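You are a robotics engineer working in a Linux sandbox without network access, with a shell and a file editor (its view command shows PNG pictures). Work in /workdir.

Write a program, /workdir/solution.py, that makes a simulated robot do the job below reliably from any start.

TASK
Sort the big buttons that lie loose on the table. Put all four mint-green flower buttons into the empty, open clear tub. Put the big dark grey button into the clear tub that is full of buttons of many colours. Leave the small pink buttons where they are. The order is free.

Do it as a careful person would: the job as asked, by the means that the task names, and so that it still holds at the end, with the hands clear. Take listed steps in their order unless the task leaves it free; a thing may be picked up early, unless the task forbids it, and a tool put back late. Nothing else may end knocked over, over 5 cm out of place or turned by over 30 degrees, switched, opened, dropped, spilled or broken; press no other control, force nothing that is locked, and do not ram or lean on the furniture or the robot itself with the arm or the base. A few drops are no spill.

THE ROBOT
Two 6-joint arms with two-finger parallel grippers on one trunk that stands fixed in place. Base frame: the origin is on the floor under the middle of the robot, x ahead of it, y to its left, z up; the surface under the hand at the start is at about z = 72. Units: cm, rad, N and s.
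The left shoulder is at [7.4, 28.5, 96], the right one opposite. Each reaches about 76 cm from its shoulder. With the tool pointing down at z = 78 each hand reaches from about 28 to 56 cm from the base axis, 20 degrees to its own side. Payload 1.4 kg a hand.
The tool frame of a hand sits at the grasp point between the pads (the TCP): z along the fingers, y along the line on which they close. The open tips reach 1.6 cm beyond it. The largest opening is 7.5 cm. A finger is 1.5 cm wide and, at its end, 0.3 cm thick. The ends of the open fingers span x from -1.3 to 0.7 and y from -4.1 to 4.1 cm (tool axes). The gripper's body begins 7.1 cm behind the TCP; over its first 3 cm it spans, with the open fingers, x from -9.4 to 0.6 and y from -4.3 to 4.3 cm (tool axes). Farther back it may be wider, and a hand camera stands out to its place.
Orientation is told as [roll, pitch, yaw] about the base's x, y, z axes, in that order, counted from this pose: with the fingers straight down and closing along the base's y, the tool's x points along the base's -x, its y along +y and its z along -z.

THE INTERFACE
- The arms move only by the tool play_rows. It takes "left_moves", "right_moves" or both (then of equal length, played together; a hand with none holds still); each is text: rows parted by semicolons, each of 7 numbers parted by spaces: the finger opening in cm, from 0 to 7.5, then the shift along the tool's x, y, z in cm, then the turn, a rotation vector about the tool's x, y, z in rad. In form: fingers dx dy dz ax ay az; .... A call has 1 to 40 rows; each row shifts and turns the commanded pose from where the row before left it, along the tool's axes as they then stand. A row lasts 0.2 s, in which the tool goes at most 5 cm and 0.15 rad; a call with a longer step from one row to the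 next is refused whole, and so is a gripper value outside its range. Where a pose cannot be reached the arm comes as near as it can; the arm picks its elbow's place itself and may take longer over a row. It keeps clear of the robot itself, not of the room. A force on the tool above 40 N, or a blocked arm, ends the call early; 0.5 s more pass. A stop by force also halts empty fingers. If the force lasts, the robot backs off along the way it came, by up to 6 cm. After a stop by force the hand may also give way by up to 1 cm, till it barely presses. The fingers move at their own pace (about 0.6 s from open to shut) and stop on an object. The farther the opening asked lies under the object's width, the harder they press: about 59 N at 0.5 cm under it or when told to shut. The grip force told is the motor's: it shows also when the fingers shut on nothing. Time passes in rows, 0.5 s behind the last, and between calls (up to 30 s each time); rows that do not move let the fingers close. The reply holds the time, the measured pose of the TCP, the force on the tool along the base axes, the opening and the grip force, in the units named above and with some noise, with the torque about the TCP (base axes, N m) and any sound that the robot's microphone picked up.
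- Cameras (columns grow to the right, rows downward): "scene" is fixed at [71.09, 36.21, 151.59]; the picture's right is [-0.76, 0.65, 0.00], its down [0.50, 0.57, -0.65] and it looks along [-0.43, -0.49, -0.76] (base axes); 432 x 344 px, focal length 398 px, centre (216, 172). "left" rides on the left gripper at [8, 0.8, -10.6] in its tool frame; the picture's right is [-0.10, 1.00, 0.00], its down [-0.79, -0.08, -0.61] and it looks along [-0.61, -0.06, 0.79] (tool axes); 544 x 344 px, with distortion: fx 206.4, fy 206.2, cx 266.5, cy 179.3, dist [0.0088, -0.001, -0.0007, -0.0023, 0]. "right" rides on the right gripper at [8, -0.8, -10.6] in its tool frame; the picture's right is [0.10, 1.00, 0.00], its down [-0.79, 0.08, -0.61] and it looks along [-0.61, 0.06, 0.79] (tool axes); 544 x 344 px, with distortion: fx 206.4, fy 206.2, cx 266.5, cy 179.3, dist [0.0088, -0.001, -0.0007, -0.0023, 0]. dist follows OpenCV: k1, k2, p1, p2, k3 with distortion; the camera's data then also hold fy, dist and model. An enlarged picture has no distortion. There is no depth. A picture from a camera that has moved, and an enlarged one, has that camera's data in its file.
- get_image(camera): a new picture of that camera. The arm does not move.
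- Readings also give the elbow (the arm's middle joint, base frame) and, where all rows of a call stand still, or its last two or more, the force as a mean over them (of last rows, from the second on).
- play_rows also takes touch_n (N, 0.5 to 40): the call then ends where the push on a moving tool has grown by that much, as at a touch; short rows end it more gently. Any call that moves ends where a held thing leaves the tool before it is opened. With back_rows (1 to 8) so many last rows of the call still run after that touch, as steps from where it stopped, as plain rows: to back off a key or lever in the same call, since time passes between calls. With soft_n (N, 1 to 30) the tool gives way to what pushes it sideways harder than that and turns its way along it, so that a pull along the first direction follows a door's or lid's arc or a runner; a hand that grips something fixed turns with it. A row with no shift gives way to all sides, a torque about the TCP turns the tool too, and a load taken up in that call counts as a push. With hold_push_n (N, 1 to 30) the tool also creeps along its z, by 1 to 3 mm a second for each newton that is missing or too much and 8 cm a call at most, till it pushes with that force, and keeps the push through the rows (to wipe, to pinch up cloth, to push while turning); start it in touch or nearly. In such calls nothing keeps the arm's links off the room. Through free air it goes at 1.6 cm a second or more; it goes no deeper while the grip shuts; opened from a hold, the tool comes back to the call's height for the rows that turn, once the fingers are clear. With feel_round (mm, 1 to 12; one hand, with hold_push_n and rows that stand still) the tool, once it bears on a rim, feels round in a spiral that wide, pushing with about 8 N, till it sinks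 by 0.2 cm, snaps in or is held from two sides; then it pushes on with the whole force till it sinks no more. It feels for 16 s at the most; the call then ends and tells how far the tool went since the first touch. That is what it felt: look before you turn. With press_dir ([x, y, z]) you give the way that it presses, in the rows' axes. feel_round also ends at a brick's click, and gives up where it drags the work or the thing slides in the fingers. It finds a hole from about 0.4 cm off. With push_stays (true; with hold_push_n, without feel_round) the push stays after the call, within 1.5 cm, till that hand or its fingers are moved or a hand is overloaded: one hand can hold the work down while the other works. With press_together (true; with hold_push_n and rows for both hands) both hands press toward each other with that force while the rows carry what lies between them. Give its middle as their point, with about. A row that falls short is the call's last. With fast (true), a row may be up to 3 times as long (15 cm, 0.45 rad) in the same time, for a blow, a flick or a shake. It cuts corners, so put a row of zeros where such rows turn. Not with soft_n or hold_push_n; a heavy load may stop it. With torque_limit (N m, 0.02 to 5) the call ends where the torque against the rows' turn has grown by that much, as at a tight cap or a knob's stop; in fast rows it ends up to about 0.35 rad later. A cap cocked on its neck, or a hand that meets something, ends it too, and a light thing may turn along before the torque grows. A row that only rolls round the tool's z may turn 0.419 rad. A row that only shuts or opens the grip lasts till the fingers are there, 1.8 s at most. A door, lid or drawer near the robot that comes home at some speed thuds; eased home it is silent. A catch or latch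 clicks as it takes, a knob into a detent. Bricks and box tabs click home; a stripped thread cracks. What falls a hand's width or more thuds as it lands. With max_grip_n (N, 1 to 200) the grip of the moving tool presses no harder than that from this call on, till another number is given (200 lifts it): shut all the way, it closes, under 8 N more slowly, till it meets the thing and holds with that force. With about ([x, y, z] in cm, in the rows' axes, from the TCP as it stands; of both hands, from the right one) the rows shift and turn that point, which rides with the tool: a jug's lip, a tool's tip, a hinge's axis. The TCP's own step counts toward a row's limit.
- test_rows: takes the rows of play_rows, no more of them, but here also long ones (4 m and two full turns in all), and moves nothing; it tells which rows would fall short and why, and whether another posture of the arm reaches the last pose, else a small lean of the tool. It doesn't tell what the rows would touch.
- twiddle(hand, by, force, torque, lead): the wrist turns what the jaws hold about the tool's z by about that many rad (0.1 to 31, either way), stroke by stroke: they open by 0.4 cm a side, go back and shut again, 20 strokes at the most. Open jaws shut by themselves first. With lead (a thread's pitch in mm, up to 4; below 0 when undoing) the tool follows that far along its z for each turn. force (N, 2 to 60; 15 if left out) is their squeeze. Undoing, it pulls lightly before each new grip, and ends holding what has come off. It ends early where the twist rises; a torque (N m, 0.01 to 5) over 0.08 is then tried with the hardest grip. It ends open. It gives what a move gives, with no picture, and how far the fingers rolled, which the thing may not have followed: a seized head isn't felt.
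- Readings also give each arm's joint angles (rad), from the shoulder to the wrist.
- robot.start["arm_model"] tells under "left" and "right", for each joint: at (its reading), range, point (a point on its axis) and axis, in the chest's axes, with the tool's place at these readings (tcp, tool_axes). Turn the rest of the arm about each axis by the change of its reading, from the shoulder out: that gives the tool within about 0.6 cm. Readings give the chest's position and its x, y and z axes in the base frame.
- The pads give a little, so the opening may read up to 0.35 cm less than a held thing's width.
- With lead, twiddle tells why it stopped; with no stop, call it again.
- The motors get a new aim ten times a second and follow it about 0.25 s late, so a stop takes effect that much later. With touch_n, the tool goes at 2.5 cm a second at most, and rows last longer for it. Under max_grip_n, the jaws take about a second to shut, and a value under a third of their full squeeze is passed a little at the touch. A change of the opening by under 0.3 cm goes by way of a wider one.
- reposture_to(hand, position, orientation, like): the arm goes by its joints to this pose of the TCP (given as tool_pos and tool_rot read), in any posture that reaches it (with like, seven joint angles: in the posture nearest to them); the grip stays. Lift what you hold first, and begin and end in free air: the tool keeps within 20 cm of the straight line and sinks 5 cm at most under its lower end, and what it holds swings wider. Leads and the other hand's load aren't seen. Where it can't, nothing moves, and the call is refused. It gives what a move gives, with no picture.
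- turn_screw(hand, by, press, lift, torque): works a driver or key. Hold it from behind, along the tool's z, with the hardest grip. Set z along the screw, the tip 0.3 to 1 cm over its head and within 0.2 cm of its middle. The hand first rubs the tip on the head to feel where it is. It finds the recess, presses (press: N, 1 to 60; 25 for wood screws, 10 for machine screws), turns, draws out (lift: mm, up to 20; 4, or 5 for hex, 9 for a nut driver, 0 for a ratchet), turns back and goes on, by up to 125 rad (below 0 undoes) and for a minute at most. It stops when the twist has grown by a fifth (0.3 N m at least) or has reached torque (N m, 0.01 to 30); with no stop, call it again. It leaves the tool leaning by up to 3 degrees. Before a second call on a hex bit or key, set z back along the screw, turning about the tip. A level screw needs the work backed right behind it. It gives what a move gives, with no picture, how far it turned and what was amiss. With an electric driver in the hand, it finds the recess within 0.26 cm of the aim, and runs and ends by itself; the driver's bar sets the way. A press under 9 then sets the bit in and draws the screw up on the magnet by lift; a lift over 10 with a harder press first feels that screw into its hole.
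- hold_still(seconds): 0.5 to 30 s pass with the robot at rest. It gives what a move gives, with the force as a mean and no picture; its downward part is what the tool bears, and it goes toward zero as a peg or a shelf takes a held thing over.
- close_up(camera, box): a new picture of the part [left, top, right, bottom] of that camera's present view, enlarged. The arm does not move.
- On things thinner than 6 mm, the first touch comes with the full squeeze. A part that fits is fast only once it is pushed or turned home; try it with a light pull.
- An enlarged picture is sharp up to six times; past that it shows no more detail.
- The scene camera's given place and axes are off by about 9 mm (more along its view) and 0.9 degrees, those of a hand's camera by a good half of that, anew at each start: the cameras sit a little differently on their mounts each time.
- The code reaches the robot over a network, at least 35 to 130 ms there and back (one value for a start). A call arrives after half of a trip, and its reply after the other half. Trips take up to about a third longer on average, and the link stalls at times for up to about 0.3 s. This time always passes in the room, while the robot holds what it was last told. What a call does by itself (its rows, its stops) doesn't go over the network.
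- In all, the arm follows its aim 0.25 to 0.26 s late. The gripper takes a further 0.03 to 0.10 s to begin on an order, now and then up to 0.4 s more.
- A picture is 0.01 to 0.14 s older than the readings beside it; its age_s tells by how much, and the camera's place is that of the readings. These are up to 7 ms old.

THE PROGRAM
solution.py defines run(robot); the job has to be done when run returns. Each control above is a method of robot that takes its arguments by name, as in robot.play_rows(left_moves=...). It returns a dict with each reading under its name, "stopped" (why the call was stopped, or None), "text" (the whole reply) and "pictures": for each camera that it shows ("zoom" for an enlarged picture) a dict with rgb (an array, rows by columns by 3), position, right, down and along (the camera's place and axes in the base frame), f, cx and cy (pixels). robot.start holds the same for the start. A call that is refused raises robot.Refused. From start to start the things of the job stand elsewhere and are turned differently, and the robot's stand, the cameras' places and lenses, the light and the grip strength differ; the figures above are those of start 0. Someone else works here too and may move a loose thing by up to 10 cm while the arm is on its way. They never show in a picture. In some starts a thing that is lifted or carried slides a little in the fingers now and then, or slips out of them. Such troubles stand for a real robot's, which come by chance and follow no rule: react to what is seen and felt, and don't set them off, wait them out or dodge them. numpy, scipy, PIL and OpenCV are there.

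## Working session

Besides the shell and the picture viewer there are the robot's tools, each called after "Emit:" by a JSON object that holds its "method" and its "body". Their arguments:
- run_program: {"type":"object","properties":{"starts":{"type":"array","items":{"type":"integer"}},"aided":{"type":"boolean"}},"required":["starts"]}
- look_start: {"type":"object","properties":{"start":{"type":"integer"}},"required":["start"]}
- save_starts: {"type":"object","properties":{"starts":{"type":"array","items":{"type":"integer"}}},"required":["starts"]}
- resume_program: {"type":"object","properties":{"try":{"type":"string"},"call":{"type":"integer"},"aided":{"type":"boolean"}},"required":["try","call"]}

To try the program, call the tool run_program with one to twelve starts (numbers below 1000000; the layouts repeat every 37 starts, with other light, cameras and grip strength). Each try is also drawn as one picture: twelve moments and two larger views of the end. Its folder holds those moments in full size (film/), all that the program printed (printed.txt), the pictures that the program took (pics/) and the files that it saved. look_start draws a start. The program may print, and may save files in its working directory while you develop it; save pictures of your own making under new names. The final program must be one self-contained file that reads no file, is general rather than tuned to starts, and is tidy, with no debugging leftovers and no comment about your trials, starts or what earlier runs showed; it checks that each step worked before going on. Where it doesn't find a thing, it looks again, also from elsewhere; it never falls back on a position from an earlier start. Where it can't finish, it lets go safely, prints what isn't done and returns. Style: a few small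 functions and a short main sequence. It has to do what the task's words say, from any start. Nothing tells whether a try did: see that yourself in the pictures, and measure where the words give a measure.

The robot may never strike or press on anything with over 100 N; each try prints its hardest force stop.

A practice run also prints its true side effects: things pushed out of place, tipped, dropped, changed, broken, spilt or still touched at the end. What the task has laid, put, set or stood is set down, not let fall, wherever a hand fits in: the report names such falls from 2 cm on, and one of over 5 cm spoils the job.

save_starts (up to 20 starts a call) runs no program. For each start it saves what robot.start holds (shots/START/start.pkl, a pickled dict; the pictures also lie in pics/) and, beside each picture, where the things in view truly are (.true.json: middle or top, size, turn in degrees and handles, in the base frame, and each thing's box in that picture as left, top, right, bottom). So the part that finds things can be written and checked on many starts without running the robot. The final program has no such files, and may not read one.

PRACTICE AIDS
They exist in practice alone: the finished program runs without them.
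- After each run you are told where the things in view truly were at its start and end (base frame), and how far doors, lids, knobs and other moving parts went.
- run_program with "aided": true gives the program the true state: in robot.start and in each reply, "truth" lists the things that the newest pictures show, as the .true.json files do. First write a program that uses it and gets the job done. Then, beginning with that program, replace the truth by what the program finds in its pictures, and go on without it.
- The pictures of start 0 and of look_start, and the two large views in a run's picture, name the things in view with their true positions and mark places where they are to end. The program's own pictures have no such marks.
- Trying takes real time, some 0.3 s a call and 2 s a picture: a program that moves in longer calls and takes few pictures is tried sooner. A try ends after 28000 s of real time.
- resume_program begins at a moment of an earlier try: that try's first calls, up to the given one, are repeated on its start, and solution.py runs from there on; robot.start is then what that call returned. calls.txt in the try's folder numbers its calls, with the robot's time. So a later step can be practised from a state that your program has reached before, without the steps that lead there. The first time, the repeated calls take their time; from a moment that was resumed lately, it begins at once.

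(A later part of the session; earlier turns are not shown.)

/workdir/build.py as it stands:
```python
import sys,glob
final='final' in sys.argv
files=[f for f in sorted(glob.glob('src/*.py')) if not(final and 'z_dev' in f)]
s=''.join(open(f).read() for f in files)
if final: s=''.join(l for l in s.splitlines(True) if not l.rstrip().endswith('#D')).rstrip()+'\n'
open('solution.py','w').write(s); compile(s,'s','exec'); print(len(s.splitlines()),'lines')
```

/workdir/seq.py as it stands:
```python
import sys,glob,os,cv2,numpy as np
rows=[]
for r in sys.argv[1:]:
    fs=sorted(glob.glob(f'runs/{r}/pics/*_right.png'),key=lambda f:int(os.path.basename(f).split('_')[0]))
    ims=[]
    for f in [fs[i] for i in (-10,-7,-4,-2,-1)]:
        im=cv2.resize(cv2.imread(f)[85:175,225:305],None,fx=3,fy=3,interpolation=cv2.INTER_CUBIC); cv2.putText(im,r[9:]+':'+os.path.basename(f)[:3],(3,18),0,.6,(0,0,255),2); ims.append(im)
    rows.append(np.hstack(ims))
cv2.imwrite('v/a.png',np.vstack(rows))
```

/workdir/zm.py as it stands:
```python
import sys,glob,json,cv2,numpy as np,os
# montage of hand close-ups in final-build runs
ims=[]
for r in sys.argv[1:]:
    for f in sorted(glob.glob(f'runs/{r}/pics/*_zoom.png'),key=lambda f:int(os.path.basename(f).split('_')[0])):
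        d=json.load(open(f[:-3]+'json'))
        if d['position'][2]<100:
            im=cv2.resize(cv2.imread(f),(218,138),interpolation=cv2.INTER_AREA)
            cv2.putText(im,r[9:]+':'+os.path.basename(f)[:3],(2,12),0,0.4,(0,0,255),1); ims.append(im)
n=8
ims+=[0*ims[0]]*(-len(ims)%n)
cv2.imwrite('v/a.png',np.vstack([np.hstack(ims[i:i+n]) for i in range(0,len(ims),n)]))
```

View /workdir/v/a.png

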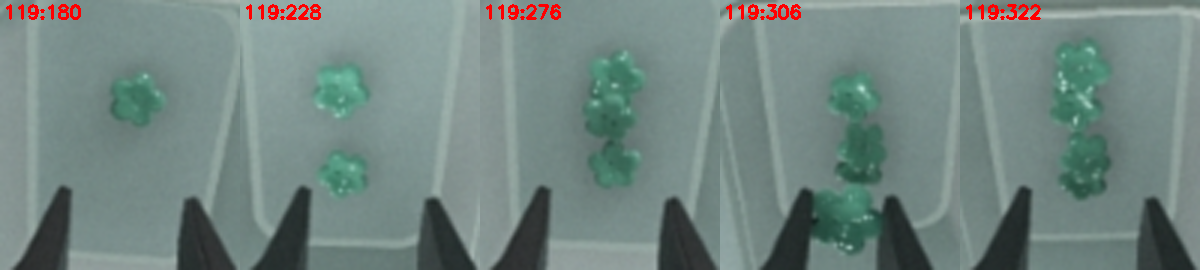

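Emit:
{"method": "run_program", "body": {"starts": [124,125,126,127,128,129,130,131,132,133,134,135]}}

```text
start 124: the program ran to its end; ended at 571 s after 400 calls; force stops 0; side effects: none; picture: runs/021_start124/film.png
truly, at the start (base frame, cm): 18 mm spare flower button middle [48.0, -9.5, 72.2], turned -168.0 degrees; sorting tub middle [33.4, -24.9, 74.0], turned 31.0 degrees; 18 mm spare flower button middle [40.2, -14.5, 72.2], turned 41.0 degrees; 18 mm spare flower button middle [39.7, -2.1, 72.2], turned -2.0 degrees; 18 mm spare flower button middle [38.4, -46.8, 72.2], turned -21.0 degrees; 18 mm spare button middle [39.6, 20.6, 72.2], turned -29.0 degrees; mixed button tub top [33.0, 6.2, 72.2], turned -83.0 degrees; mixed button tub middle [33.0, 6.2, 74.3], turned -83.0 degrees; 15 mm flower button middle [28.3, 8.8, 73.1], turned -46.0 degrees; 15 mm flower button middle [30.5, 6.2, 73.0], turned -72.0 degrees; 12.5 mm domed button middle [28.9, 6.8, 72.8], turned 143.0 degrees; 15 mm flower button middle [28.3, 8.6, 72.8], turned -2.0 degrees; 15 mm button middle [28.7, 4.6, 72.8], turned 58.0 degrees; 12.5 mm button middle [31.7, 6.8, 73.1], turned 37.0 degrees; 10 mm button middle [30.4, 7.6, 72.8], turned -115.0 degrees; 12.5 mm flower button middle [27.0, 8.2, 72.7], turned -2.0 degrees
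truly, at the end (base frame, cm): 18 mm spare flower button middle [32.1, -24.7, 72.7], turned -165.0 degrees; sorting tub middle [33.4, -24.9, 74.0], turned 31.0 degrees; 18 mm spare flower button middle [33.9, -26.6, 72.4], turned 52.0 degrees; 18 mm spare flower button middle [32.2, -23.3, 72.4], turned -41.0 degrees; 18 mm spare flower button middle [32.4, -25.5, 72.4], turned 37.0 degrees; 18 mm spare button middle [33.6, 6.4, 73.3], turned 14.0 degrees; mixed button tub top [33.0, 6.2, 72.2], turned -83.0 degrees; 15 mm flower button middle [28.3, 8.8, 73.1], turned -47.0 degrees; sorting tub lid middle [53.5, -37.5, 72.3], turned -6.0 degrees; 15 mm flower button middle [28.3, 8.6, 72.8], turned -2.0 degrees; 15 mm button middle [31.4, 9.1, 72.8], turned 112.0 degrees; 15 mm flower button middle [30.4, 8.9, 72.7], turned -41.0 degrees; empty zip bag middle [59.7, 45.8, 72.1], its own corners [[55.1, 43.9, 72.1], [59.4, 40.9, 72.1], [63.8, 47.3, 72.1], [59.6, 50.3, 72.4]], 100% lying open; 12.5 mm flower button middle [27.0, 8.2, 72.7], turned -2.0 degrees; empty zip bag middle [58.8, 53.2, 72.1], its own corners [[59.2, 58.1, 72.1], [54.6, 55.6, 72.0], [58.2, 48.8, 72.1], [62.8, 51.2, 72.1]], 100% lying open; 12.5 mm domed button middle [27.4, 8.3, 72.4], turned -87.0 degrees
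truly, parts that move: scale tare button slides from 0 (shut) to 2 (open) mm: -0 at the start, -0 to -0 on the way, -0 at the end
A step failed: the fingers did not come to rest beside the button.
All big buttons are in their tubs.

start 125: the program ran to its end; ended at 510 s after 344 calls; force stops 0; side effects: none; picture: runs/021_start125/film.png
truly, at the start (base frame, cm): 18 mm spare flower button middle [42.4, -4.7, 72.2], turned -53.0 degrees; sorting tub middle [51.1, -16.9, 74.0], turned -147.0 degrees; 18 mm spare flower button middle [31.8, 3.1, 72.2], turned 130.0 degrees; 18 mm spare flower button middle [22.7, -15.3, 72.2], turned -178.0 degrees; 18 mm spare flower button middle [46.1, -34.0, 72.2], turned 152.0 degrees; 18 mm spare button middle [49.0, 19.2, 72.2], turned -167.0 degrees; mixed button tub top [36.2, 20.2, 72.2], turned -162.0 degrees; 15 mm button middle [34.8, 15.0, 72.7], turned 109.0 degrees; 15 mm flower button middle [34.0, 17.3, 73.0], turned -131.0 degrees; 15 mm button middle [35.7, 14.1, 72.7], turned 8.0 degrees; 12.5 mm domed button middle [35.8, 15.7, 73.0], turned 14.0 degrees; 12.5 mm domed button middle [35.4, 16.3, 72.8], turned -16.0 degrees; 15 mm flower button middle [36.9, 15.2, 72.8], turned 139.0 degrees; 12.5 mm domed button middle [33.5, 19.5, 73.2], turned 130.0 degrees; 15 mm flower button middle [35.2, 16.5, 72.5], turned -46.0 degrees; mixed button tub middle [36.2, 20.2, 74.3], turned -162.0 degrees
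truly, at the end (base frame, cm): 18 mm spare flower button middle [52.4, -19.1, 72.4], turned 46.0 degrees; sorting tub middle [51.1, -16.9, 74.0], turned -147.0 degrees; 18 mm spare flower button middle [49.9, -15.0, 72.4], turned 27.0 degrees; 18 mm spare flower button middle [50.8, -17.7, 72.4], turned 162.0 degrees; 18 mm spare flower button middle [50.0, -16.6, 72.6], turned -163.0 degrees; 18 mm spare button middle [32.9, 22.1, 73.2], turned -157.0 degrees; mixed button tub top [36.2, 20.2, 72.2], turned -162.0 degrees; 15 mm domed button middle [32.1, 24.8, 72.5], turned -95.0 degrees; 10 mm button middle [33.8, 25.4, 72.6], turned 132.0 degrees; 12.5 mm flower button middle [35.0, 25.8, 72.6], turned -133.0 degrees; 15 mm button middle [33.8, 24.1, 72.8], turned -21.0 degrees; 15 mm flower button middle [32.3, 23.8, 72.4], turned 12.0 degrees; 15 mm domed button middle [32.7, 23.6, 72.7], turned 15.0 degrees; 12.5 mm flower button middle [37.0, 26.5, 72.7], turned -81.0 degrees; 12.5 mm button middle [33.9, 24.6, 72.4], turned 150.0 degrees; 12.5 mm flower button middle [35.1, 24.9, 72.4], turned -33.0 degrees
A step failed: no mint button is under the fingers.
All big buttons are in their tubs.

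start 126: the program ran to its end; ended at 413 s after 283 calls; force stops 0; side effects: none; picture: runs/021_start126/film.png
truly, at the start (base frame, cm): 18 mm spare flower button middle [59.2, -10.9, 72.2], turned 124.0 degrees; sorting tub middle [44.5, -17.6, 74.0], turned 27.0 degrees; 18 mm spare flower button middle [53.5, -3.2, 72.2], turned -47.0 degrees; 18 mm spare flower button middle [32.1, -14.7, 72.2], turned 129.0 degrees; 18 mm spare flower button middle [37.0, -28.0, 72.2], turned 70.0 degrees; 18 mm spare button middle [44.0, 24.8, 72.2], turned -108.0 degrees; mixed button tub top [42.4, 7.7, 72.2], turned 71.0 degrees; 10 mm button middle [36.0, 6.8, 72.6], turned -26.0 degrees; 12.5 mm domed button middle [36.5, 8.5, 72.6], turned -140.0 degrees; 12.5 mm button middle [38.0, 8.6, 72.9], turned 73.0 degrees; 12.5 mm flower button middle [36.6, 6.7, 72.7], turned 70.0 degrees; 15 mm flower button middle [38.0, 10.1, 72.8], turned 11.0 degrees; 15 mm domed button middle [37.2, 9.1, 72.6], turned -113.0 degrees; 12.5 mm button middle [37.8, 6.4, 72.9], turned 141.0 degrees; 15 mm button middle [37.9, 11.8, 72.7], turned -120.0 degrees; 15 mm domed button middle [37.8, 7.7, 72.7], turned 174.0 degrees
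truly, at the end (base frame, cm): 18 mm spare flower button middle [45.8, -19.8, 72.4], turned -146.0 degrees; sorting tub middle [44.5, -17.6, 74.0], turned 27.0 degrees; 18 mm spare flower button middle [43.2, -15.6, 72.6], turned -161.0 degrees; 18 mm spare flower button middle [44.0, -18.4, 72.4], turned 109.0 degrees; 18 mm spare flower button middle [43.5, -16.8, 72.5], turned 106.0 degrees; 18 mm spare button middle [41.5, 8.0, 73.3], turned -115.0 degrees; mixed button tub top [42.4, 7.7, 72.2], turned 71.0 degrees
All big buttons are in their tubs.

start 127: the program ran to its end; ended at 428 s after 322 calls; force stops 0; side effects: none; picture: runs/021_start127/film.png
truly, at the start (base frame, cm): 18 mm spare flower button middle [30.2, -6.7, 72.2], turned 83.0 degrees; sorting tub middle [52.5, -14.6, 74.0], turned -136.0 degrees; 18 mm spare flower button middle [36.8, -9.7, 72.2], turned 34.0 degrees; 18 mm spare flower button middle [39.6, -20.0, 72.2], turned -175.0 degrees; 18 mm spare flower button middle [32.2, -32.8, 72.2], turned 172.0 degrees; 18 mm spare button middle [50.8, 27.8, 72.2], turned -110.0 degrees; mixed button tub top [32.2, 6.1, 72.2], turned 117.0 degrees; mixed button tub middle [32.2, 6.1, 74.3], turned 117.0 degrees; 15 mm flower button middle [29.0, 7.9, 73.0], turned 148.0 degrees; 12.5 mm domed button middle [27.8, 5.8, 73.0], turned -67.0 degrees; 15 mm button middle [26.9, 6.7, 72.7], turned 28.0 degrees; 12.5 mm domed button middle [31.1, 8.6, 73.2], turned 49.0 degrees; 12.5 mm domed button middle [28.2, 6.3, 72.8], turned -97.0 degrees; 15 mm button middle [26.1, 5.6, 72.7], turned -73.0 degrees; 15 mm flower button middle [27.4, 4.6, 72.8], turned 58.0 degrees; 15 mm button middle [29.1, 7.9,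 72.7], turned 46.0 degrees
truly, at the end (base frame, cm): 18 mm spare flower button middle [53.0, -15.6, 72.4], turned 95.0 degrees; sorting tub middle [52.5, -14.6, 74.0], turned -136.0 degrees; 18 mm spare flower button middle [50.5, -13.0, 72.7], turned -49.0 degrees; 18 mm spare flower button middle [51.5, -14.2, 72.7], turned -174.0 degrees; 18 mm spare button middle [32.7, 8.1, 73.3], turned -169.0 degrees; mixed button tub top [32.2, 6.1, 72.2], turned 117.0 degrees; shirt button tub lid middle [58.0, -44.0, 75.9], turned -82.0 degrees; sorting tub lid middle [53.5, -32.5, 72.3], turned -6.0 degrees; shirt button tub middle [58.0, -44.0, 74.0], turned -82.0 degrees
truly, parts that move: scale tare button slides from 0 (shut) to 2 (open) mm: -0 at the start, -0 to -0 on the way, -0 at the end
All big buttons are in their tubs.

start 128: the program ran to its end; ended at 403 s after 287 calls; force stops 0; side effects: none; picture: runs/021_start128/film.png
truly, at the start (base frame, cm): 18 mm spare flower button middle [36.5, -5.0, 72.2], turned 34.0 degrees; sorting tub middle [41.4, -18.5, 74.0], turned 132.0 degrees; 18 mm spare flower button middle [31.2, -14.5, 72.2], turned 47.0 degrees; 18 mm spare flower button middle [24.1, -2.9, 72.2], turned 160.0 degrees; 18 mm spare flower button middle [25.6, -39.7, 72.2], turned 148.0 degrees; 18 mm spare button middle [36.9, 29.6, 72.2], turned 92.0 degrees; mixed button tub top [24.8, 4.6, 72.2], turned -102.0 degrees; mixed button tub middle [24.8, 4.6, 74.3], turned -102.0 degrees; 15 mm flower button middle [26.1, 1.2, 73.0], turned -71.0 degrees; 12.5 mm domed button middle [24.1, 1.9, 73.2], turned -170.0 degrees; 12.5 mm domed button middle [28.4, 2.0, 73.0], turned 74.0 degrees; 15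 mm flower button middle [26.2, 5.7, 73.0], turned 140.0 degrees; 15 mm domed button middle [24.8, 2.1, 73.0], turned 34.0 degrees; 12.5 mm button middle [29.3, 4.2, 72.9], turned -100.0 degrees; 12.5 mm flower button middle [27.2, 3.6, 72.8], turned 123.0 degrees; 12.5 mm flower button middle [27.3, 4.8, 72.9], turned -119.0 degrees
truly, at the end (base frame, cm): 18 mm spare flower button middle [42.8, -18.8, 72.4], turned 119.0 degrees; sorting tub middle [41.4, -18.5, 74.0], turned 132.0 degrees; 18 mm spare flower button middle [39.4, -20.0, 72.6], turned 55.0 degrees; 18 mm spare flower button middle [41.4, -17.4, 72.4], turned 48.0 degrees; 18 mm spare flower button middle [40.2, -19.0, 72.4], turned 150.0 degrees; 18 mm spare button middle [22.8, 6.6, 73.3], turned -8.0 degrees; mixed button tub top [24.8, 4.6, 72.2], turned -102.0 degrees; sorting tub lid middle [48.5, -37.5, 72.3], turned -6.0 degrees; shirt button tub lid middle [53.0, -49.0, 75.9], turned -82.0 degrees; shirt button tub middle [53.0, -49.0, 74.0], turned -82.0 degrees; scale tare button middle [48.7, -72.0, 73.9], slid to -0.0 (shut 0.0, open 0.2)
truly, parts that move: scale tare button slides from 0 (shut) to 2 (open) mm: -0 at the start, -0 to -0 on the way, -0 at the end
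All big buttons are in their tubs.

start 129: the program ran to its end; ended at 439 s after 327 calls; force stops 0; side effects: none; picture: runs/021_start129/film.png
truly, at the start (base frame, cm): 18 mm spare flower button middle [38.6, -1.9, 72.2], turned 173.0 degrees; sorting tub middle [37.3, -18.2, 74.0], turned -157.0 degrees; 18 mm spare flower button middle [34.5, 10.0, 72.2], turned -6.0 degrees; 18 mm spare flower button middle [32.0, -7.4, 72.2], turned -78.0 degrees; 18 mm spare flower button middle [52.7, -17.5, 72.2], turned 47.0 degrees; 18 mm spare button middle [36.2, 15.8, 72.2], turned 87.0 degrees; mixed button tub top [48.0, 16.4, 72.2], turned 164.0 degrees; 15 mm button middle [44.0, 12.9, 72.7], turned 75.0 degrees; 15 mm flower button middle [44.6, 15.3, 73.0], turned -164.0 degrees; 15 mm button middle [44.2, 11.6, 72.7], turned -26.0 degrees; 12.5 mm domed button middle [45.2, 12.9, 73.0], turned -19.0 degrees; 12.5 mm domed button middle [45.4, 17.3, 73.2], turned 97.0 degrees; 15 mm domed button middle [45.5, 16.6, 73.0], turned -59.0 degrees; 15 mm flower button middle [45.9, 11.8, 72.8], turned 105.0 degrees; 15 mm flower button middle [46.0, 15.0, 72.7], turned -174.0 degrees; mixed button tub middle [48.0, 16.4, 74.3], turned 164.0 degrees
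truly, at the end (base frame, cm): 18 mm spare flower button middle [37.1, -20.3, 72.4], turned 151.0 degrees; sorting tub middle [37.3, -18.2, 74.0], turned -157.0 degrees; 18 mm spare flower button middle [35.8, -16.2, 72.6], turned -122.0 degrees; 18 mm spare flower button middle [37.1, -18.4, 72.4], turned -102.0 degrees; 18 mm spare flower button middle [36.3, -17.5, 72.6], turned 51.0 degrees; 18 mm spare button middle [46.4, 16.7, 73.4], turned 158.0 degrees; mixed button tub top [48.0, 16.4, 72.2], turned 164.0 degrees; 15 mm domed button middle [47.1, 22.5, 72.5], turned -128.0 degrees; 12.5 mm flower button middle [45.9, 20.7, 72.8], turned -51.0 degrees; 15 mm flower button middle [46.8, 21.5, 72.4], turned -22.0 degrees; 15 mm domed button middle [47.0, 21.2, 72.7], turned -19.0 degrees; 12.5 mm button middle [45.9, 20.0, 72.4], turned 73.0 degrees; 12.5 mm button middle [47.0, 20.2, 72.8], turned -156.0 degrees; 10 mm button middle [45.7, 18.7, 72.9], turned 118.0 degrees; 15 mm button middle [48.2, 21.0, 72.8], turned -55.0 degrees; 10 mm button middle [48.9, 22.0, 72.6], turned 98.0 degrees
truly, parts that move: scale tare button slides from 0 (shut) to 2 (open) mm: -0 at the start, -0 to -0 on the way, -0 at the end
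All big buttons are in their tubs.

start 130: the program ran to its end; ended at 509 s after 354 calls; force stops 0; side effects: none; picture: runs/021_start130/film.png
truly, at the start (base frame, cm): 18 mm spare flower button middle [28.3, -9.0, 72.2], turned 120.0 degrees; sorting tub middle [46.7, -17.7, 74.0], turned 139.0 degrees; 18 mm spare flower button middle [23.5, -4.0, 72.2], turned 177.0 degrees; 18 mm spare flower button middle [25.2, 1.4, 72.2], turned -2.0 degrees; 18 mm spare flower button middle [35.7, -37.4, 72.2], turned -90.0 degrees; 18 mm spare button middle [28.5, 28.1, 72.2], turned -91.0 degrees; mixed button tub top [37.6, 10.6, 72.2], turned 167.0 degrees; mixed button tub middle [37.6, 10.6, 74.3], turned 167.0 degrees; 12.5 mm domed button middle [34.9, 11.4, 73.2], turned 99.0 degrees; 15 mm flower button middle [34.2, 9.4, 73.0], turned -162.0 degrees; 15 mm domed button middle [35.1, 10.7, 73.0], turned -57.0 degrees; 10 mm button middle [35.2, 12.8, 72.9], turned 120.0 degrees; 12.5 mm domed button middle [34.9, 7.0, 73.0], turned -17.0 degrees; 12.5 mm button middle [34.8, 11.9, 72.7], turned -58.0 degrees; 12.5 mm domed button middle [34.9, 7.7, 72.8], turned -48.0 degrees; 15 mm flower button middle [35.7, 9.2, 72.7], turned -172.0 degrees
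truly, at the end (base frame, cm): 18 mm spare flower button middle [46.9, -16.7, 72.4], turned 38.0 degrees; sorting tub middle [46.7, -17.7, 74.0], turned 139.0 degrees; 18 mm spare flower button middle [45.1, -19.3, 72.5], turned 172.0 degrees; 18 mm spare flower button middle [46.3, -18.1, 72.7], turned -34.0 degrees; 18 mm spare flower button middle [45.6, -17.8, 72.4], turned -113.0 degrees; 18 mm spare button middle [35.4, 9.0, 73.2], turned -102.0 degrees; mixed button tub top [37.6, 10.6, 72.2], turned 167.0 degrees; 15 mm domed button middle [36.5, 16.7, 72.5], turned -126.0 degrees; 15 mm flower button middle [36.2, 15.7, 72.4], turned -20.0 degrees; 12.5 mm flower button middle [35.3, 14.8, 72.8], turned -49.0 degrees; 15 mm domed button middle [36.4, 15.3, 72.7], turned -16.0 degrees; 10 mm button middle [38.3, 16.3, 72.6], turned 100.0 degrees; 15 mm button middle [37.6, 15.2, 72.8], turned -53.0 degrees; 12.5 mm button middle [37.9, 15.6, 72.4], turned 119.0 degrees; 12.5 mm button middle [36.5, 14.3, 72.8], turned -154.0 degrees; 12.5 mm flower button middle [39.5, 16.0, 72.6], turned -164.0 degrees
truly, parts that move: scale tare button slides from 0 (shut) to 2 (open) mm: -0 at the start, -0 to -0 on the way, -0 at the end
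A step failed: no mint button is under the fingers.
All big buttons are in their tubs.

start 131: the program ran to its end; ended at 498 s after 382 calls; force stops 0; side effects: none; picture: runs/021_start131/film.png
truly, at the start (base frame, cm): 18 mm spare flower button middle [49.8, -15.4, 72.2], turned 90.0 degrees; sorting tub middle [26.5, -17.7, 74.0], turned 20.0 degrees; 18 mm spare flower button middle [50.1, -4.7, 72.2], turned 102.0 degrees; 18 mm spare flower button middle [43.6, -2.1, 72.2], turned -147.0 degrees; 18 mm spare flower button middle [43.2, -35.3, 72.2], turned -8.0 degrees; 18 mm spare button middle [30.5, 23.7, 72.2], turned -4.0 degrees; mixed button tub top [34.7, 12.4, 72.2], turned 124.0 degrees; 15 mm button middle [28.7, 11.2, 72.7], turned -66.0 degrees; 15 mm flower button middle [30.1, 10.3, 72.8], turned 65.0 degrees; 12.5 mm domed button middle [30.3, 11.5, 73.0], turned -60.0 degrees; 12.5 mm button middle [31.3, 9.4, 72.9], turned 126.0 degrees; 15 mm button middle [29.4, 12.3, 72.7], turned 35.0 degrees; 12.5 mm domed button middle [30.6, 8.2, 72.6], turned -86.0 degrees; 15 mm domed button middle [30.5, 9.0, 72.6], turned -59.0 degrees; 12.5 mm button middle [29.5, 10.1, 72.4], turned -41.0 degrees; 12.5 mm domed button middle [30.7, 12.1, 72.8], turned -90.0 degrees
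truly, at the end (base frame, cm): 18 mm spare flower button middle [27.2, -19.6, 72.4], turned -176.0 degrees; sorting tub middle [26.5, -17.7, 74.0], turned 20.0 degrees; 18 mm spare flower button middle [26.1, -18.7, 72.6], turned -162.0 degrees; 18 mm spare flower button middle [26.5, -17.0, 72.4], turned 110.0 degrees; 18 mm spare flower button middle [25.6, -15.3, 72.4], turned -63.0 degrees; 18 mm spare button middle [33.4, 12.8, 73.2], turned -77.0 degrees; mixed button tub top [34.7, 12.4, 72.2], turned 124.0 degrees; 12.5 mm flower button middle [35.9, 17.0, 72.8], turned -92.0 degrees; 10 mm button middle [34.4, 15.7, 72.9], turned 77.0 degrees; 12.5 mm button middle [35.4, 16.5, 72.4], turned 33.0 degrees; 12.5 mm domed button middle [33.3, 14.8, 73.2], turned 57.0 degrees; 12.5 mm button middle [33.6, 15.3, 72.7], turned -101.0 degrees; 15 mm domed button middle [38.0, 17.6, 72.5], turned -169.0 degrees; 15 mm flower button middle [37.1, 17.1, 72.4], turned -62.0 degrees; 15 mm flower button middle [31.3, 13.8, 73.0], turned 155.0 degrees; 15 mm domed button middle [37.0, 16.7, 72.7], turned -59.0 degrees
truly, parts that move: scale tare button slides from 0 (shut) to 2 (open) mm: -0 at the start, -0 to -0 on the way, -0 at the end
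A step failed: no mint button is under the fingers.
All big buttons are in their tubs.

start 132: the program ran to its end; ended at 572 s after 398 calls; force stops 0; side effects: none; picture: runs/021_start132/film.png
truly, at the start (base frame, cm): 18 mm spare flower button middle [51.5, -2.3, 72.2], turned 77.0 degrees; sorting tub middle [23.1, -22.6, 74.0], turned 8.0 degrees; 18 mm spare flower button middle [21.5, 1.2, 72.2], turned 104.0 degrees; 18 mm spare flower button middle [35.6, -8.4, 72.2], turned -43.0 degrees; 18 mm spare flower button middle [31.2, -20.7, 72.2], turned -33.0 degrees; 18 mm spare button middle [33.0, 21.8, 72.2], turned -160.0 degrees; mixed button tub top [33.8, 12.3, 72.2], turned 88.0 degrees; mixed button tub middle [33.8, 12.3, 74.3], turned 88.0 degrees; 15 mm flower button middle [32.3, 9.3, 73.0], turned -173.0 degrees; 15 mm flower button middle [32.6, 10.9, 73.0], turned -30.0 degrees; 15 mm button middle [34.0, 10.4, 73.0], turned 65.0 degrees; 12.5 mm button middle [31.3, 10.4, 72.9], turned 157.0 degrees; 12.5 mm flower button middle [33.5, 9.4, 72.8], turned -110.0 degrees; 12.5 mm button middle [35.0, 11.5, 73.1], turned -151.0 degrees; 12.5 mm button middle [29.8, 9.6, 72.9], turned 159.0 degrees; 15 mm button middle [35.0, 9.2, 72.8], turned -76.0 degrees
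truly, at the end (base frame, cm): 18 mm spare flower button middle [22.5, -20.2, 72.6], turned -45.0 degrees; sorting tub middle [23.1, -22.6, 74.0], turned 8.0 degrees; 18 mm spare flower button middle [22.8, -21.5, 72.4], turned -42.0 degrees; 18 mm spare flower button middle [23.3, -23.2, 72.6], turned 11.0 degrees; 18 mm spare flower button middle [23.4, -24.7, 72.4], turned 41.0 degrees; 18 mm spare button middle [32.5, 12.5, 73.2], turned 140.0 degrees; mixed button tub top [33.8, 12.3, 72.2], turned 88.0 degrees; shirt button tub lid middle [53.0, -39.0, 75.9], turned -82.0 degrees; 15 mm button middle [29.4, 15.4, 72.7], turned -1.0 degrees; 15 mm button middle [28.2, 14.8, 72.7], turned -102.0 degrees; 15 mm flower button middle [31.9, 15.4, 73.0], turned 119.0 degrees; shirt button tub middle [53.0, -39.0, 74.0], turned -82.0 degrees; 15 mm button middle [32.0, 15.4, 72.7], turned 17.0 degrees; 12.5 mm button middle [31.6, 15.4, 72.4], turned 141.0 degrees; 12.5 mm button middle [46.6, 25.7, 72.2], turned -50.0 degrees; 12.5 mm domed button middle [29.8, 14.2, 73.0], turned -96.0 degrees
truly, parts that move: scale tare button slides from 0 (shut) to 2 (open) mm: -0 at the start, -0 to -0 on the way, -0 at the end
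A step failed: no grey button is under the fingers.
A step failed: a mint button was not held.
All big buttons are in their tubs.

start 133: the program ran to its end; ended at 386 s after 269 calls; force stops 0; side effects: none; picture: runs/021_start133/film.png
truly, at the start (base frame, cm): 18 mm spare flower button middle [56.0, -7.0, 72.2], turned 165.0 degrees; sorting tub middle [34.7, -9.1, 74.0], turned -31.0 degrees; 18 mm spare flower button middle [45.7, 1.1, 72.2], turned 114.0 degrees; 18 mm spare flower button middle [45.2, -5.3, 72.2], turned -44.0 degrees; 18 mm spare flower button middle [26.5, -24.8, 72.2], turned 96.0 degrees; 18 mm spare button middle [49.6, 18.2, 72.2], turned 16.0 degrees; mixed button tub top [30.9, 9.4, 72.2], turned 156.0 degrees; mixed button tub middle [30.9, 9.4, 74.3], turned 156.0 degrees; 12.5 mm domed button middle [28.4, 10.7, 73.2], turned 88.0 degrees; 15 mm flower button middle [32.2, 11.5, 73.0], turned 168.0 degrees; 12.5 mm button middle [32.1, 10.2, 73.1], turned -83.0 degrees; 15 mm flower button middle [30.4, 10.9, 72.9], turned -171.0 degrees; 10 mm button middle [28.9, 12.0, 72.9], turned 109.0 degrees; 15 mm flower button middle [31.2, 12.2, 72.8], turned -9.0 degrees; 12.5 mm button middle [30.5, 13.3, 72.8], turned -164.0 degrees; 15 mm button middle [31.7, 13.9, 72.8], turned -63.0 degrees
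truly, at the end (base frame, cm): 18 mm spare flower button middle [34.4, -7.2, 72.6], turned 114.0 degrees; sorting tub middle [34.7, -9.1, 74.0], turned -31.0 degrees; 18 mm spare flower button middle [33.0, -11.6, 72.5], turned 139.0 degrees; 18 mm spare flower button middle [34.0, -10.4, 72.4], turned -20.0 degrees; 18 mm spare flower button middle [34.4, -8.5, 72.4], turned 54.0 degrees; 18 mm spare button middle [28.4, 8.2, 73.2], turned -11.0 degrees; mixed button tub top [30.9, 9.4, 72.2], turned 156.0 degrees; 15 mm domed button middle [30.9, 15.6, 72.5], turned -137.0 degrees; 15 mm flower button middle [30.4, 14.7, 72.4], turned -30.0 degrees; 12.5 mm flower button middle [29.4, 14.0, 72.8], turned -60.0 degrees; 15 mm domed button middle [30.6, 14.3, 72.7], turned -27.0 degrees; 10 mm button middle [32.6, 14.8, 72.6], turned 90.0 degrees; 15 mm button middle [31.7, 13.9, 72.8], turned -63.0 degrees; 12.5 mm button middle [29.3, 13.3, 72.4], turned 65.0 degrees; 12.5 mm button middle [30.5, 13.3, 72.8], turned -164.0 degrees; 12.5 mm flower button middle [33.8, 14.4, 72.6], turned -175.0 degrees
All big buttons are in their tubs.

start 134: the program ran to its end; ended at 611 s after 563 calls; force stops 1, the hardest at 40 N; side effects: none; picture: runs/021_start134/film.png
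truly, at the start (base frame, cm): 18 mm spare flower button middle [24.6, -2.8, 72.2], turned -153.0 degrees; sorting tub middle [42.2, -15.4, 74.0], turned 145.0 degrees; 18 mm spare flower button middle [20.7, 3.9, 72.2], turned 179.0 degrees; 18 mm spare flower button middle [36.7, -1.3, 72.2], turned -27.0 degrees; 18 mm spare flower button middle [20.4, -29.6, 72.2], turned 164.0 degrees; 18 mm spare button middle [37.7, 33.9, 72.2], turned 68.0 degrees; mixed button tub top [34.5, 9.4, 72.2], turned 174.0 degrees; mixed button tub middle [34.5, 9.4, 74.3], turned 174.0 degrees; 12.5 mm flower button middle [31.7, 13.3, 72.8], turned -41.0 degrees; 12.5 mm domed button middle [31.7, 9.8, 73.2], turned 106.0 degrees; 10 mm button middle [31.8, 11.2, 72.9], turned 127.0 degrees; 12.5 mm button middle [32.9, 12.9, 72.8], turned -146.0 degrees; 15 mm button middle [33.9, 13.9, 72.8], turned -45.0 degrees; 15 mm domed button middle [32.7, 13.9, 72.7], turned -9.0 degrees; 15 mm flower button middle [33.9, 12.2, 72.8], turned 9.0 degrees; 15 mm flower button middle [35.0, 11.8, 73.0], turned -174.0 degrees
truly, at the end (base frame, cm): 18 mm spare flower button middle [42.5, -14.3, 72.4], turned 120.0 degrees; sorting tub middle [42.2, -15.4, 74.0], turned 145.0 degrees; 18 mm spare flower button middle [42.0, -15.7, 72.7], turned -74.0 degrees; 18 mm spare flower button middle [41.0, -17.0, 72.6], turned 93.0 degrees; 18 mm spare flower button middle [41.8, -16.1, 72.4], turned 58.0 degrees; 18 mm spare button middle [32.9, 9.4, 73.4], turned 64.0 degrees; mixed button tub top [34.5, 9.4, 72.2], turned 174.0 degrees; shirt button tub lid middle [53.0, -44.0, 75.9], turned -82.0 degrees; 11 mm shirt button middle [51.2, -42.6, 72.4], turned -86.0 degrees; 11 mm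 shirt button middle [51.4, -43.9, 72.4], turned -8.0 degrees; sorting tub lid middle [48.5, -32.5, 72.3], turned -6.0 degrees; shirt button tub middle [53.0, -44.0, 74.0], turned -82.0 degrees; 11 mm shirt button middle [52.8, -44.1, 72.4], turned -24.0 degrees; 11 mm shirt button middle [53.1, -42.7, 72.4], turned -90.0 degrees; 15 mm domed button middle [32.6, 15.2, 72.5], turned -118.0 degrees; 10 mm button middle [34.4, 15.1, 72.6], turned 108.0 degrees
truly, parts that move: scale tare button slides from 0 (shut) to 2 (open) mm: -0 at the start, -0 to -0 on the way, -0 at the end
A step failed: no grey button is under the fingers.
A step failed: a mint button was not held.
All big buttons are in their tubs.

start 135: the program ran to its end; ended at 422 s after 300 calls; force stops 0; side effects: none; picture: runs/021_start135/film.png
truly, at the start (base frame, cm): 18 mm spare flower button middle [44.2, 2.7, 72.2], turned 32.0 degrees; sorting tub middle [46.0, -9.1, 74.0], turned -32.0 degrees; 18 mm spare flower button middle [38.3, -6.3, 72.2], turned 1.0 degrees; 18 mm spare flower button middle [34.6, -11.9, 72.2], turned -13.0 degrees; 18 mm spare flower button middle [27.1, -25.3, 72.2], turned -168.0 degrees; 18 mm spare button middle [27.1, 23.6, 72.2], turned -153.0 degrees; mixed button tub top [33.5, 10.5, 72.2], turned -37.0 degrees; mixed button tub middle [33.5, 10.5, 74.3], turned -37.0 degrees; 15 mm flower button middle [31.9, 13.4, 73.0], turned 62.0 degrees; 15 mm flower button middle [33.0, 12.2, 73.0], turned -155.0 degrees; 12.5 mm button middle [32.1, 10.0, 73.1], turned 84.0 degrees; 15 mm button middle [31.8, 11.4, 73.0], turned -60.0 degrees; 15 mm flower button middle [31.8, 8.7, 73.0], turned -25.0 degrees; 12.5 mm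 flower button middle [31.3, 12.4, 72.8], turned 124.0 degrees; 15 mm button middle [30.3, 11.3, 72.8], turned 159.0 degrees; 12.5 mm button middle [33.3, 13.6, 72.9], turned 32.0 degrees
truly, at the end (base frame, cm): 18 mm spare flower button middle [46.9, -9.1, 72.6], turned 123.0 degrees; sorting tub middle [46.0, -9.1, 74.0], turned -32.0 degrees; 18 mm spare flower button middle [45.0, -9.6, 72.6], turned -135.0 degrees; 18 mm spare flower button middle [45.1, -11.2, 72.4], turned -25.0 degrees; 18 mm spare flower button middle [45.7, -8.2, 72.4], turned 141.0 degrees; 18 mm spare button middle [31.8, 10.8, 73.4], turned -164.0 degrees; mixed button tub top [33.5, 10.5, 72.2], turned -37.0 degrees; 10 mm button middle [34.6, 16.9, 72.6], turned -134.0 degrees; 12.5 mm flower button middle [34.3, 16.4, 72.7], turned -37.0 degrees; shirt button tub lid middle [58.0, -39.0, 75.9], turned -82.0 degrees; 12.5 mm flower button middle [33.8, 15.9, 72.4], turned 102.0 degrees; 12.5 mm button middle [33.6, 15.3, 72.9], turned 33.0 degrees; thread spool middle [47.0, -71.0, 74.1], turned -90.0 degrees; 15 mm flower button middle [32.9, 14.6, 72.7], turned -6.0 degrees; 12.5 mm flower button middle [34.9, 15.5, 72.4], turned -70.0 degrees; 12.5 mm domed button middle [36.1, 15.8, 72.6], turned 112.0 degrees
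truly, parts that move: scale tare button slides from 0 (shut) to 2 (open) mm: -0 at the start, -0 to -0 on the way, -0 at the end
All big buttons are in their tubs.
```

```bash
cd /workdir && python3 seq.py 021_start127 && cp v/a.png v/b.png && python3 zm.py 021_start132 021_start134; grep -v -E "^[0-9]+ [0-9.]+ s [a-z_]+$" runs/021_start134/calls.txt | head; grep -v -E "^[0-9]+ [0-9.]+ s [a-z_]+$" runs/021_start132/calls.txt runs/019_start111/calls.txt | head; ls runs/021_start134/pics | grep -E "png" | grep -v -E "^0[0-5]" | sed 's/.png//' | tr '\n' ' '
```

```text
063_left 071_right 079_left 091_zoom 110_right 129_zoom 137_zoom 147_zoom 157_zoom 164_right 178_right 183_right 195_zoom 203_zoom 211_right 225_right 238_right 279_zoom 285_zoom 297_zoom 308_zoom 315_right 326_zoom 333_zoom 341_right 355_right 364_scene 365_zoom 366_zoom 367_zoom 368_zoom 369_zoom 370_zoom 372_left 374_left 376_left 378_left 380_left 382_left 384_left 387_left 391_right 393_right 395_right 397_right 399_right 401_right 404_right 406_right 413_left 424_zoom 431_zoom 439_left 452_left 484_right 569_zoom 575_zoom 586_zoom 593_right 607_right 
```

View /workdir/v/b.png

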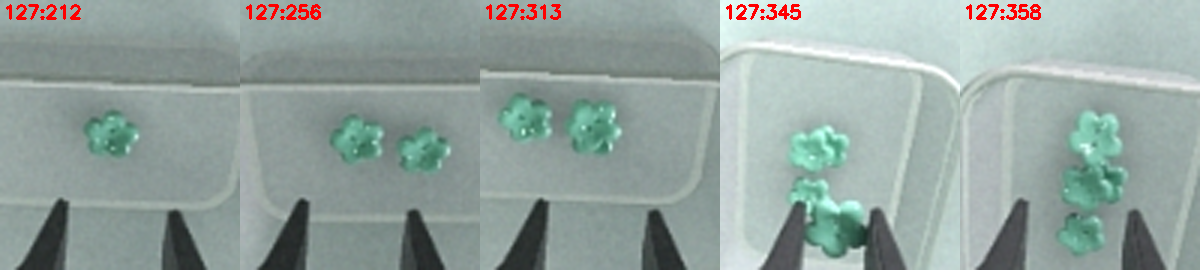

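View /workdir/v/a.png

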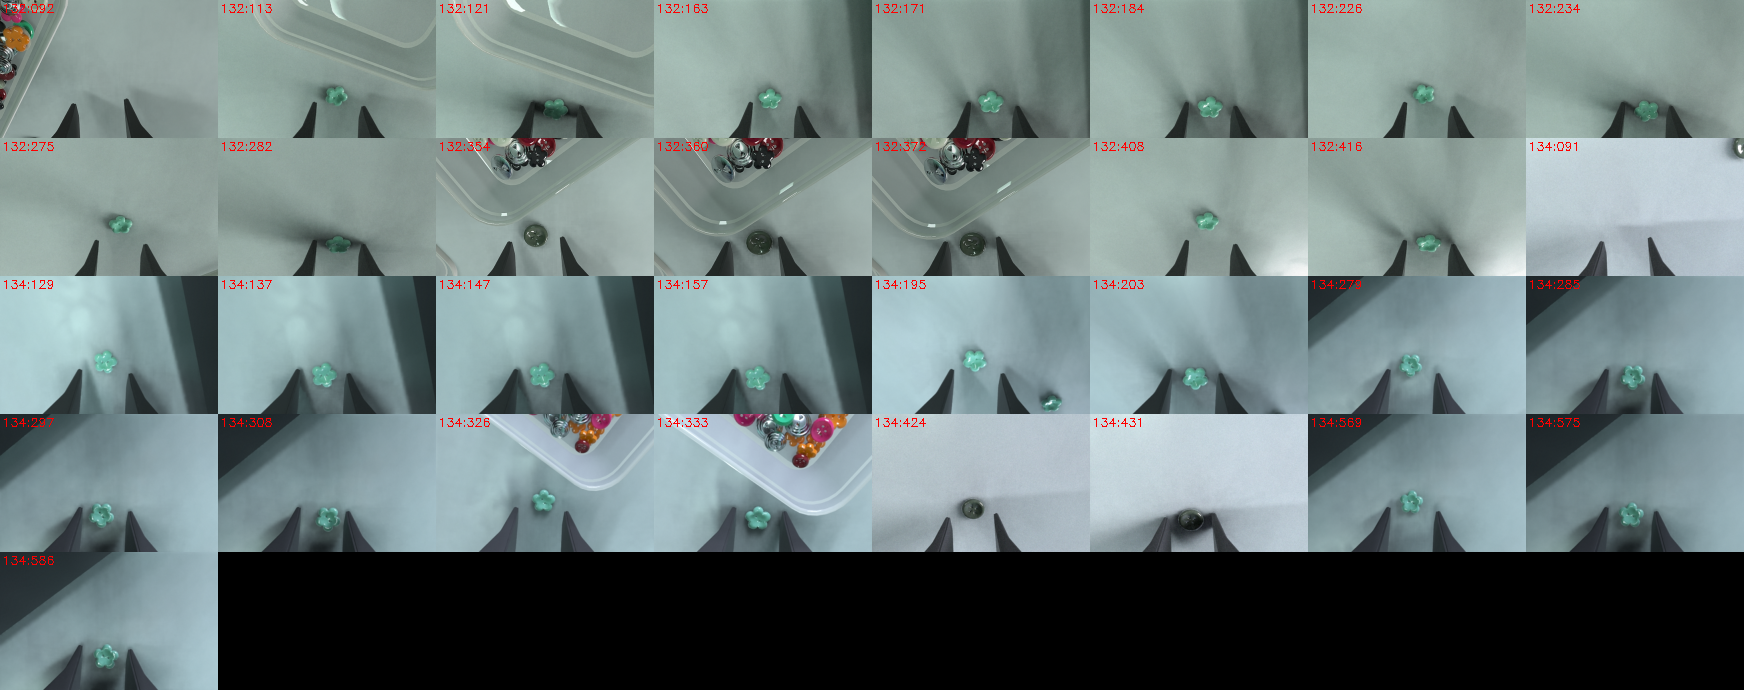

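```bash
cd /workdir && python3 build.py
```

```text
877 lines
```

Emit:
{"method": "run_program", "body": {"starts": [134]}}

```text
start 134: the program ran to its end; ended at 634 s after 509 calls; force stops 0; side effects: none; picture: runs/022_start134/film.png
truly, at the start (base frame, cm): 18 mm spare flower button middle [24.6, -2.8, 72.2], turned -153.0 degrees; sorting tub middle [42.2, -15.4, 74.0], turned 145.0 degrees; 18 mm spare flower button middle [20.7, 3.9, 72.2], turned 179.0 degrees; 18 mm spare flower button middle [36.7, -1.3, 72.2], turned -27.0 degrees; 18 mm spare flower button middle [20.4, -29.6, 72.2], turned 164.0 degrees; 18 mm spare button middle [37.7, 33.9, 72.2], turned 68.0 degrees; mixed button tub top [34.5, 9.4, 72.2], turned 174.0 degrees; mixed button tub middle [34.5, 9.4, 74.3], turned 174.0 degrees; 12.5 mm flower button middle [31.7, 13.3, 72.8], turned -41.0 degrees; 12.5 mm domed button middle [31.7, 9.8, 73.2], turned 106.0 degrees; 10 mm button middle [31.8, 11.2, 72.9], turned 127.0 degrees; 12.5 mm button middle [32.9, 12.9, 72.8], turned -146.0 degrees; 15 mm button middle [33.9, 13.9, 72.8], turned -45.0 degrees; 15 mm domed button middle [32.7, 13.9, 72.7], turned -9.0 degrees; 15 mm flower button middle [33.9, 12.2, 72.8], turned 9.0 degrees; 15 mm flower button middle [35.0, 11.8, 73.0], turned -174.0 degrees
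truly, at the end (base frame, cm): 18 mm spare flower button middle [41.3, -15.4, 72.4], turned 122.0 degrees; sorting tub middle [42.2, -15.4, 74.0], turned 145.0 degrees; 18 mm spare flower button middle [42.5, -14.5, 72.6], turned 133.0 degrees; 18 mm spare flower button middle [41.6, -16.1, 72.9], turned 13.0 degrees; 18 mm spare flower button middle [40.9, -17.0, 72.6], turned 106.0 degrees; 18 mm spare button middle [33.0, 9.9, 73.5], turned 55.0 degrees; mixed button tub top [34.5, 9.4, 72.2], turned 174.0 degrees; shirt button tub lid middle [53.0, -44.0, 75.9], turned -82.0 degrees; sorting tub lid middle [48.5, -32.5, 72.3], turned -6.0 degrees; shirt button tub middle [53.0, -44.0, 74.0], turned -82.0 degrees; 15 mm domed button middle [32.6, 15.2, 72.5], turned -118.0 degrees; scale tare button middle [48.7, -67.0, 73.9], slid to -0.0 (shut 0.0, open 0.2); 10 mm button middle [34.4, 15.1, 72.6], turned 108.0 degrees; 15 mm flower button middle [32.4, 14.2, 72.4], turned -12.0 degrees; 15 mm domed button middle [32.7, 13.9, 72.7], turned -9.0 degrees; 12.5 mm flower button middle [35.7, 15.0, 72.6], turned -156.0 degrees
truly, parts that move: scale tare button slides from 0 (shut) to 2 (open) mm: -0 at the start, -0 to -0 on the way, -0 at the end
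A step failed: a mint button was not held.
A step failed: no mint button is under the fingers.
All big buttons are in their tubs.
```

```bash
cd /workdir && python3 build.py final && cmp solution.py v/final_b.py && grep -n -i -E "force|block|TROUBLE|GRIP|grasp plan" runs/022_start134/dev.txt | cut -c1-220; grep "test" runs/022_start134/dev.txt | cut -d']' -f2 | sed 's/[0-9.]\+/N/g' | sort | uniq -c | sort -rn | head -5
```

```text
822 lines
65:[104] grasp plan [36.06 33.86] swing 0.00 tilt 0 cost 0.00
70:[116] grasp plan [36.21 33.83] swing 0.00 tilt 0 cost 0.06
138:[169] GRIP 1.63
173:[203] grasp plan [ 19.24 -29.83] swing 1.14 tilt -0.30 cost 1.07
186:[211] grasp plan [ 18.97 -29.88] swing 1.14 tilt -0.30 cost 1.24
232:[249] GRIP 0.00
233:[249] TROUBLE a mint button was not held
236:[252] grasp plan [23.19 -3.02] swing 0.00 tilt 0 cost 0.00
242:[258] grasp plan [23.37 -2.9 ] swing 0.00 tilt 0 cost 0.04
278:[289] GRIP 1.55
308:[318] grasp plan [19.17  3.67] swing 0.00 tilt -0.30 cost 0.74
344:[327] grasp plan [19.45  3.77] swing -1.90 tilt -0.45 cost 2.67
378:[363] GRIP 1.57
400:[390] grasp plan [35.36 -1.43] swing -1.71 tilt 0 cost 0.45
407:[395] grasp plan [35.31 -1.31] swing -1.90 tilt -0.15 cost 1.79
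418:[407] TROUBLE no mint button is under the fingers
480:[502] grasp plan [ 18.89 -31.59] swing 1.33 tilt -0.30 cost 1.17
493:[509] grasp plan [ 18.6  -31.68] swing 1.33 tilt -0.45 cost 1.62
527:[538] GRIP 1.50
549:[566] grasp plan [40.96 -3.86] swing 0.00 tilt 0 cost 0.00
557:[572] grasp plan [41.19 -3.71] swing 0.00 tilt 0 cost 0.00
579:[594] GRIP 1.57
     15      test right hand would fall short: row N, N, N, N (row N: the arm would meet the robot's body; short by N cm and N rad; no clear posture reaches the l
     12      test right hand would fall short: row N, N, N (row N: the arm would meet the robot's body; short by N cm and N rad; no clear posture reaches the last
     10      test right hand would fall short: row N, N, N (row N: the arm would meet the robot's body; short by N cm and N rad; no clear posture reaches the 
      8      test right hand would fall short: row N, N (row N: the arm would meet the robot's body; short by N cm and N rad; no clear posture reaches the last p
      6      test right hand would fall short: row N (row N: the arm would meet the robot's body; short by N cm and N rad; no clear posture reaches the last pose fr
```

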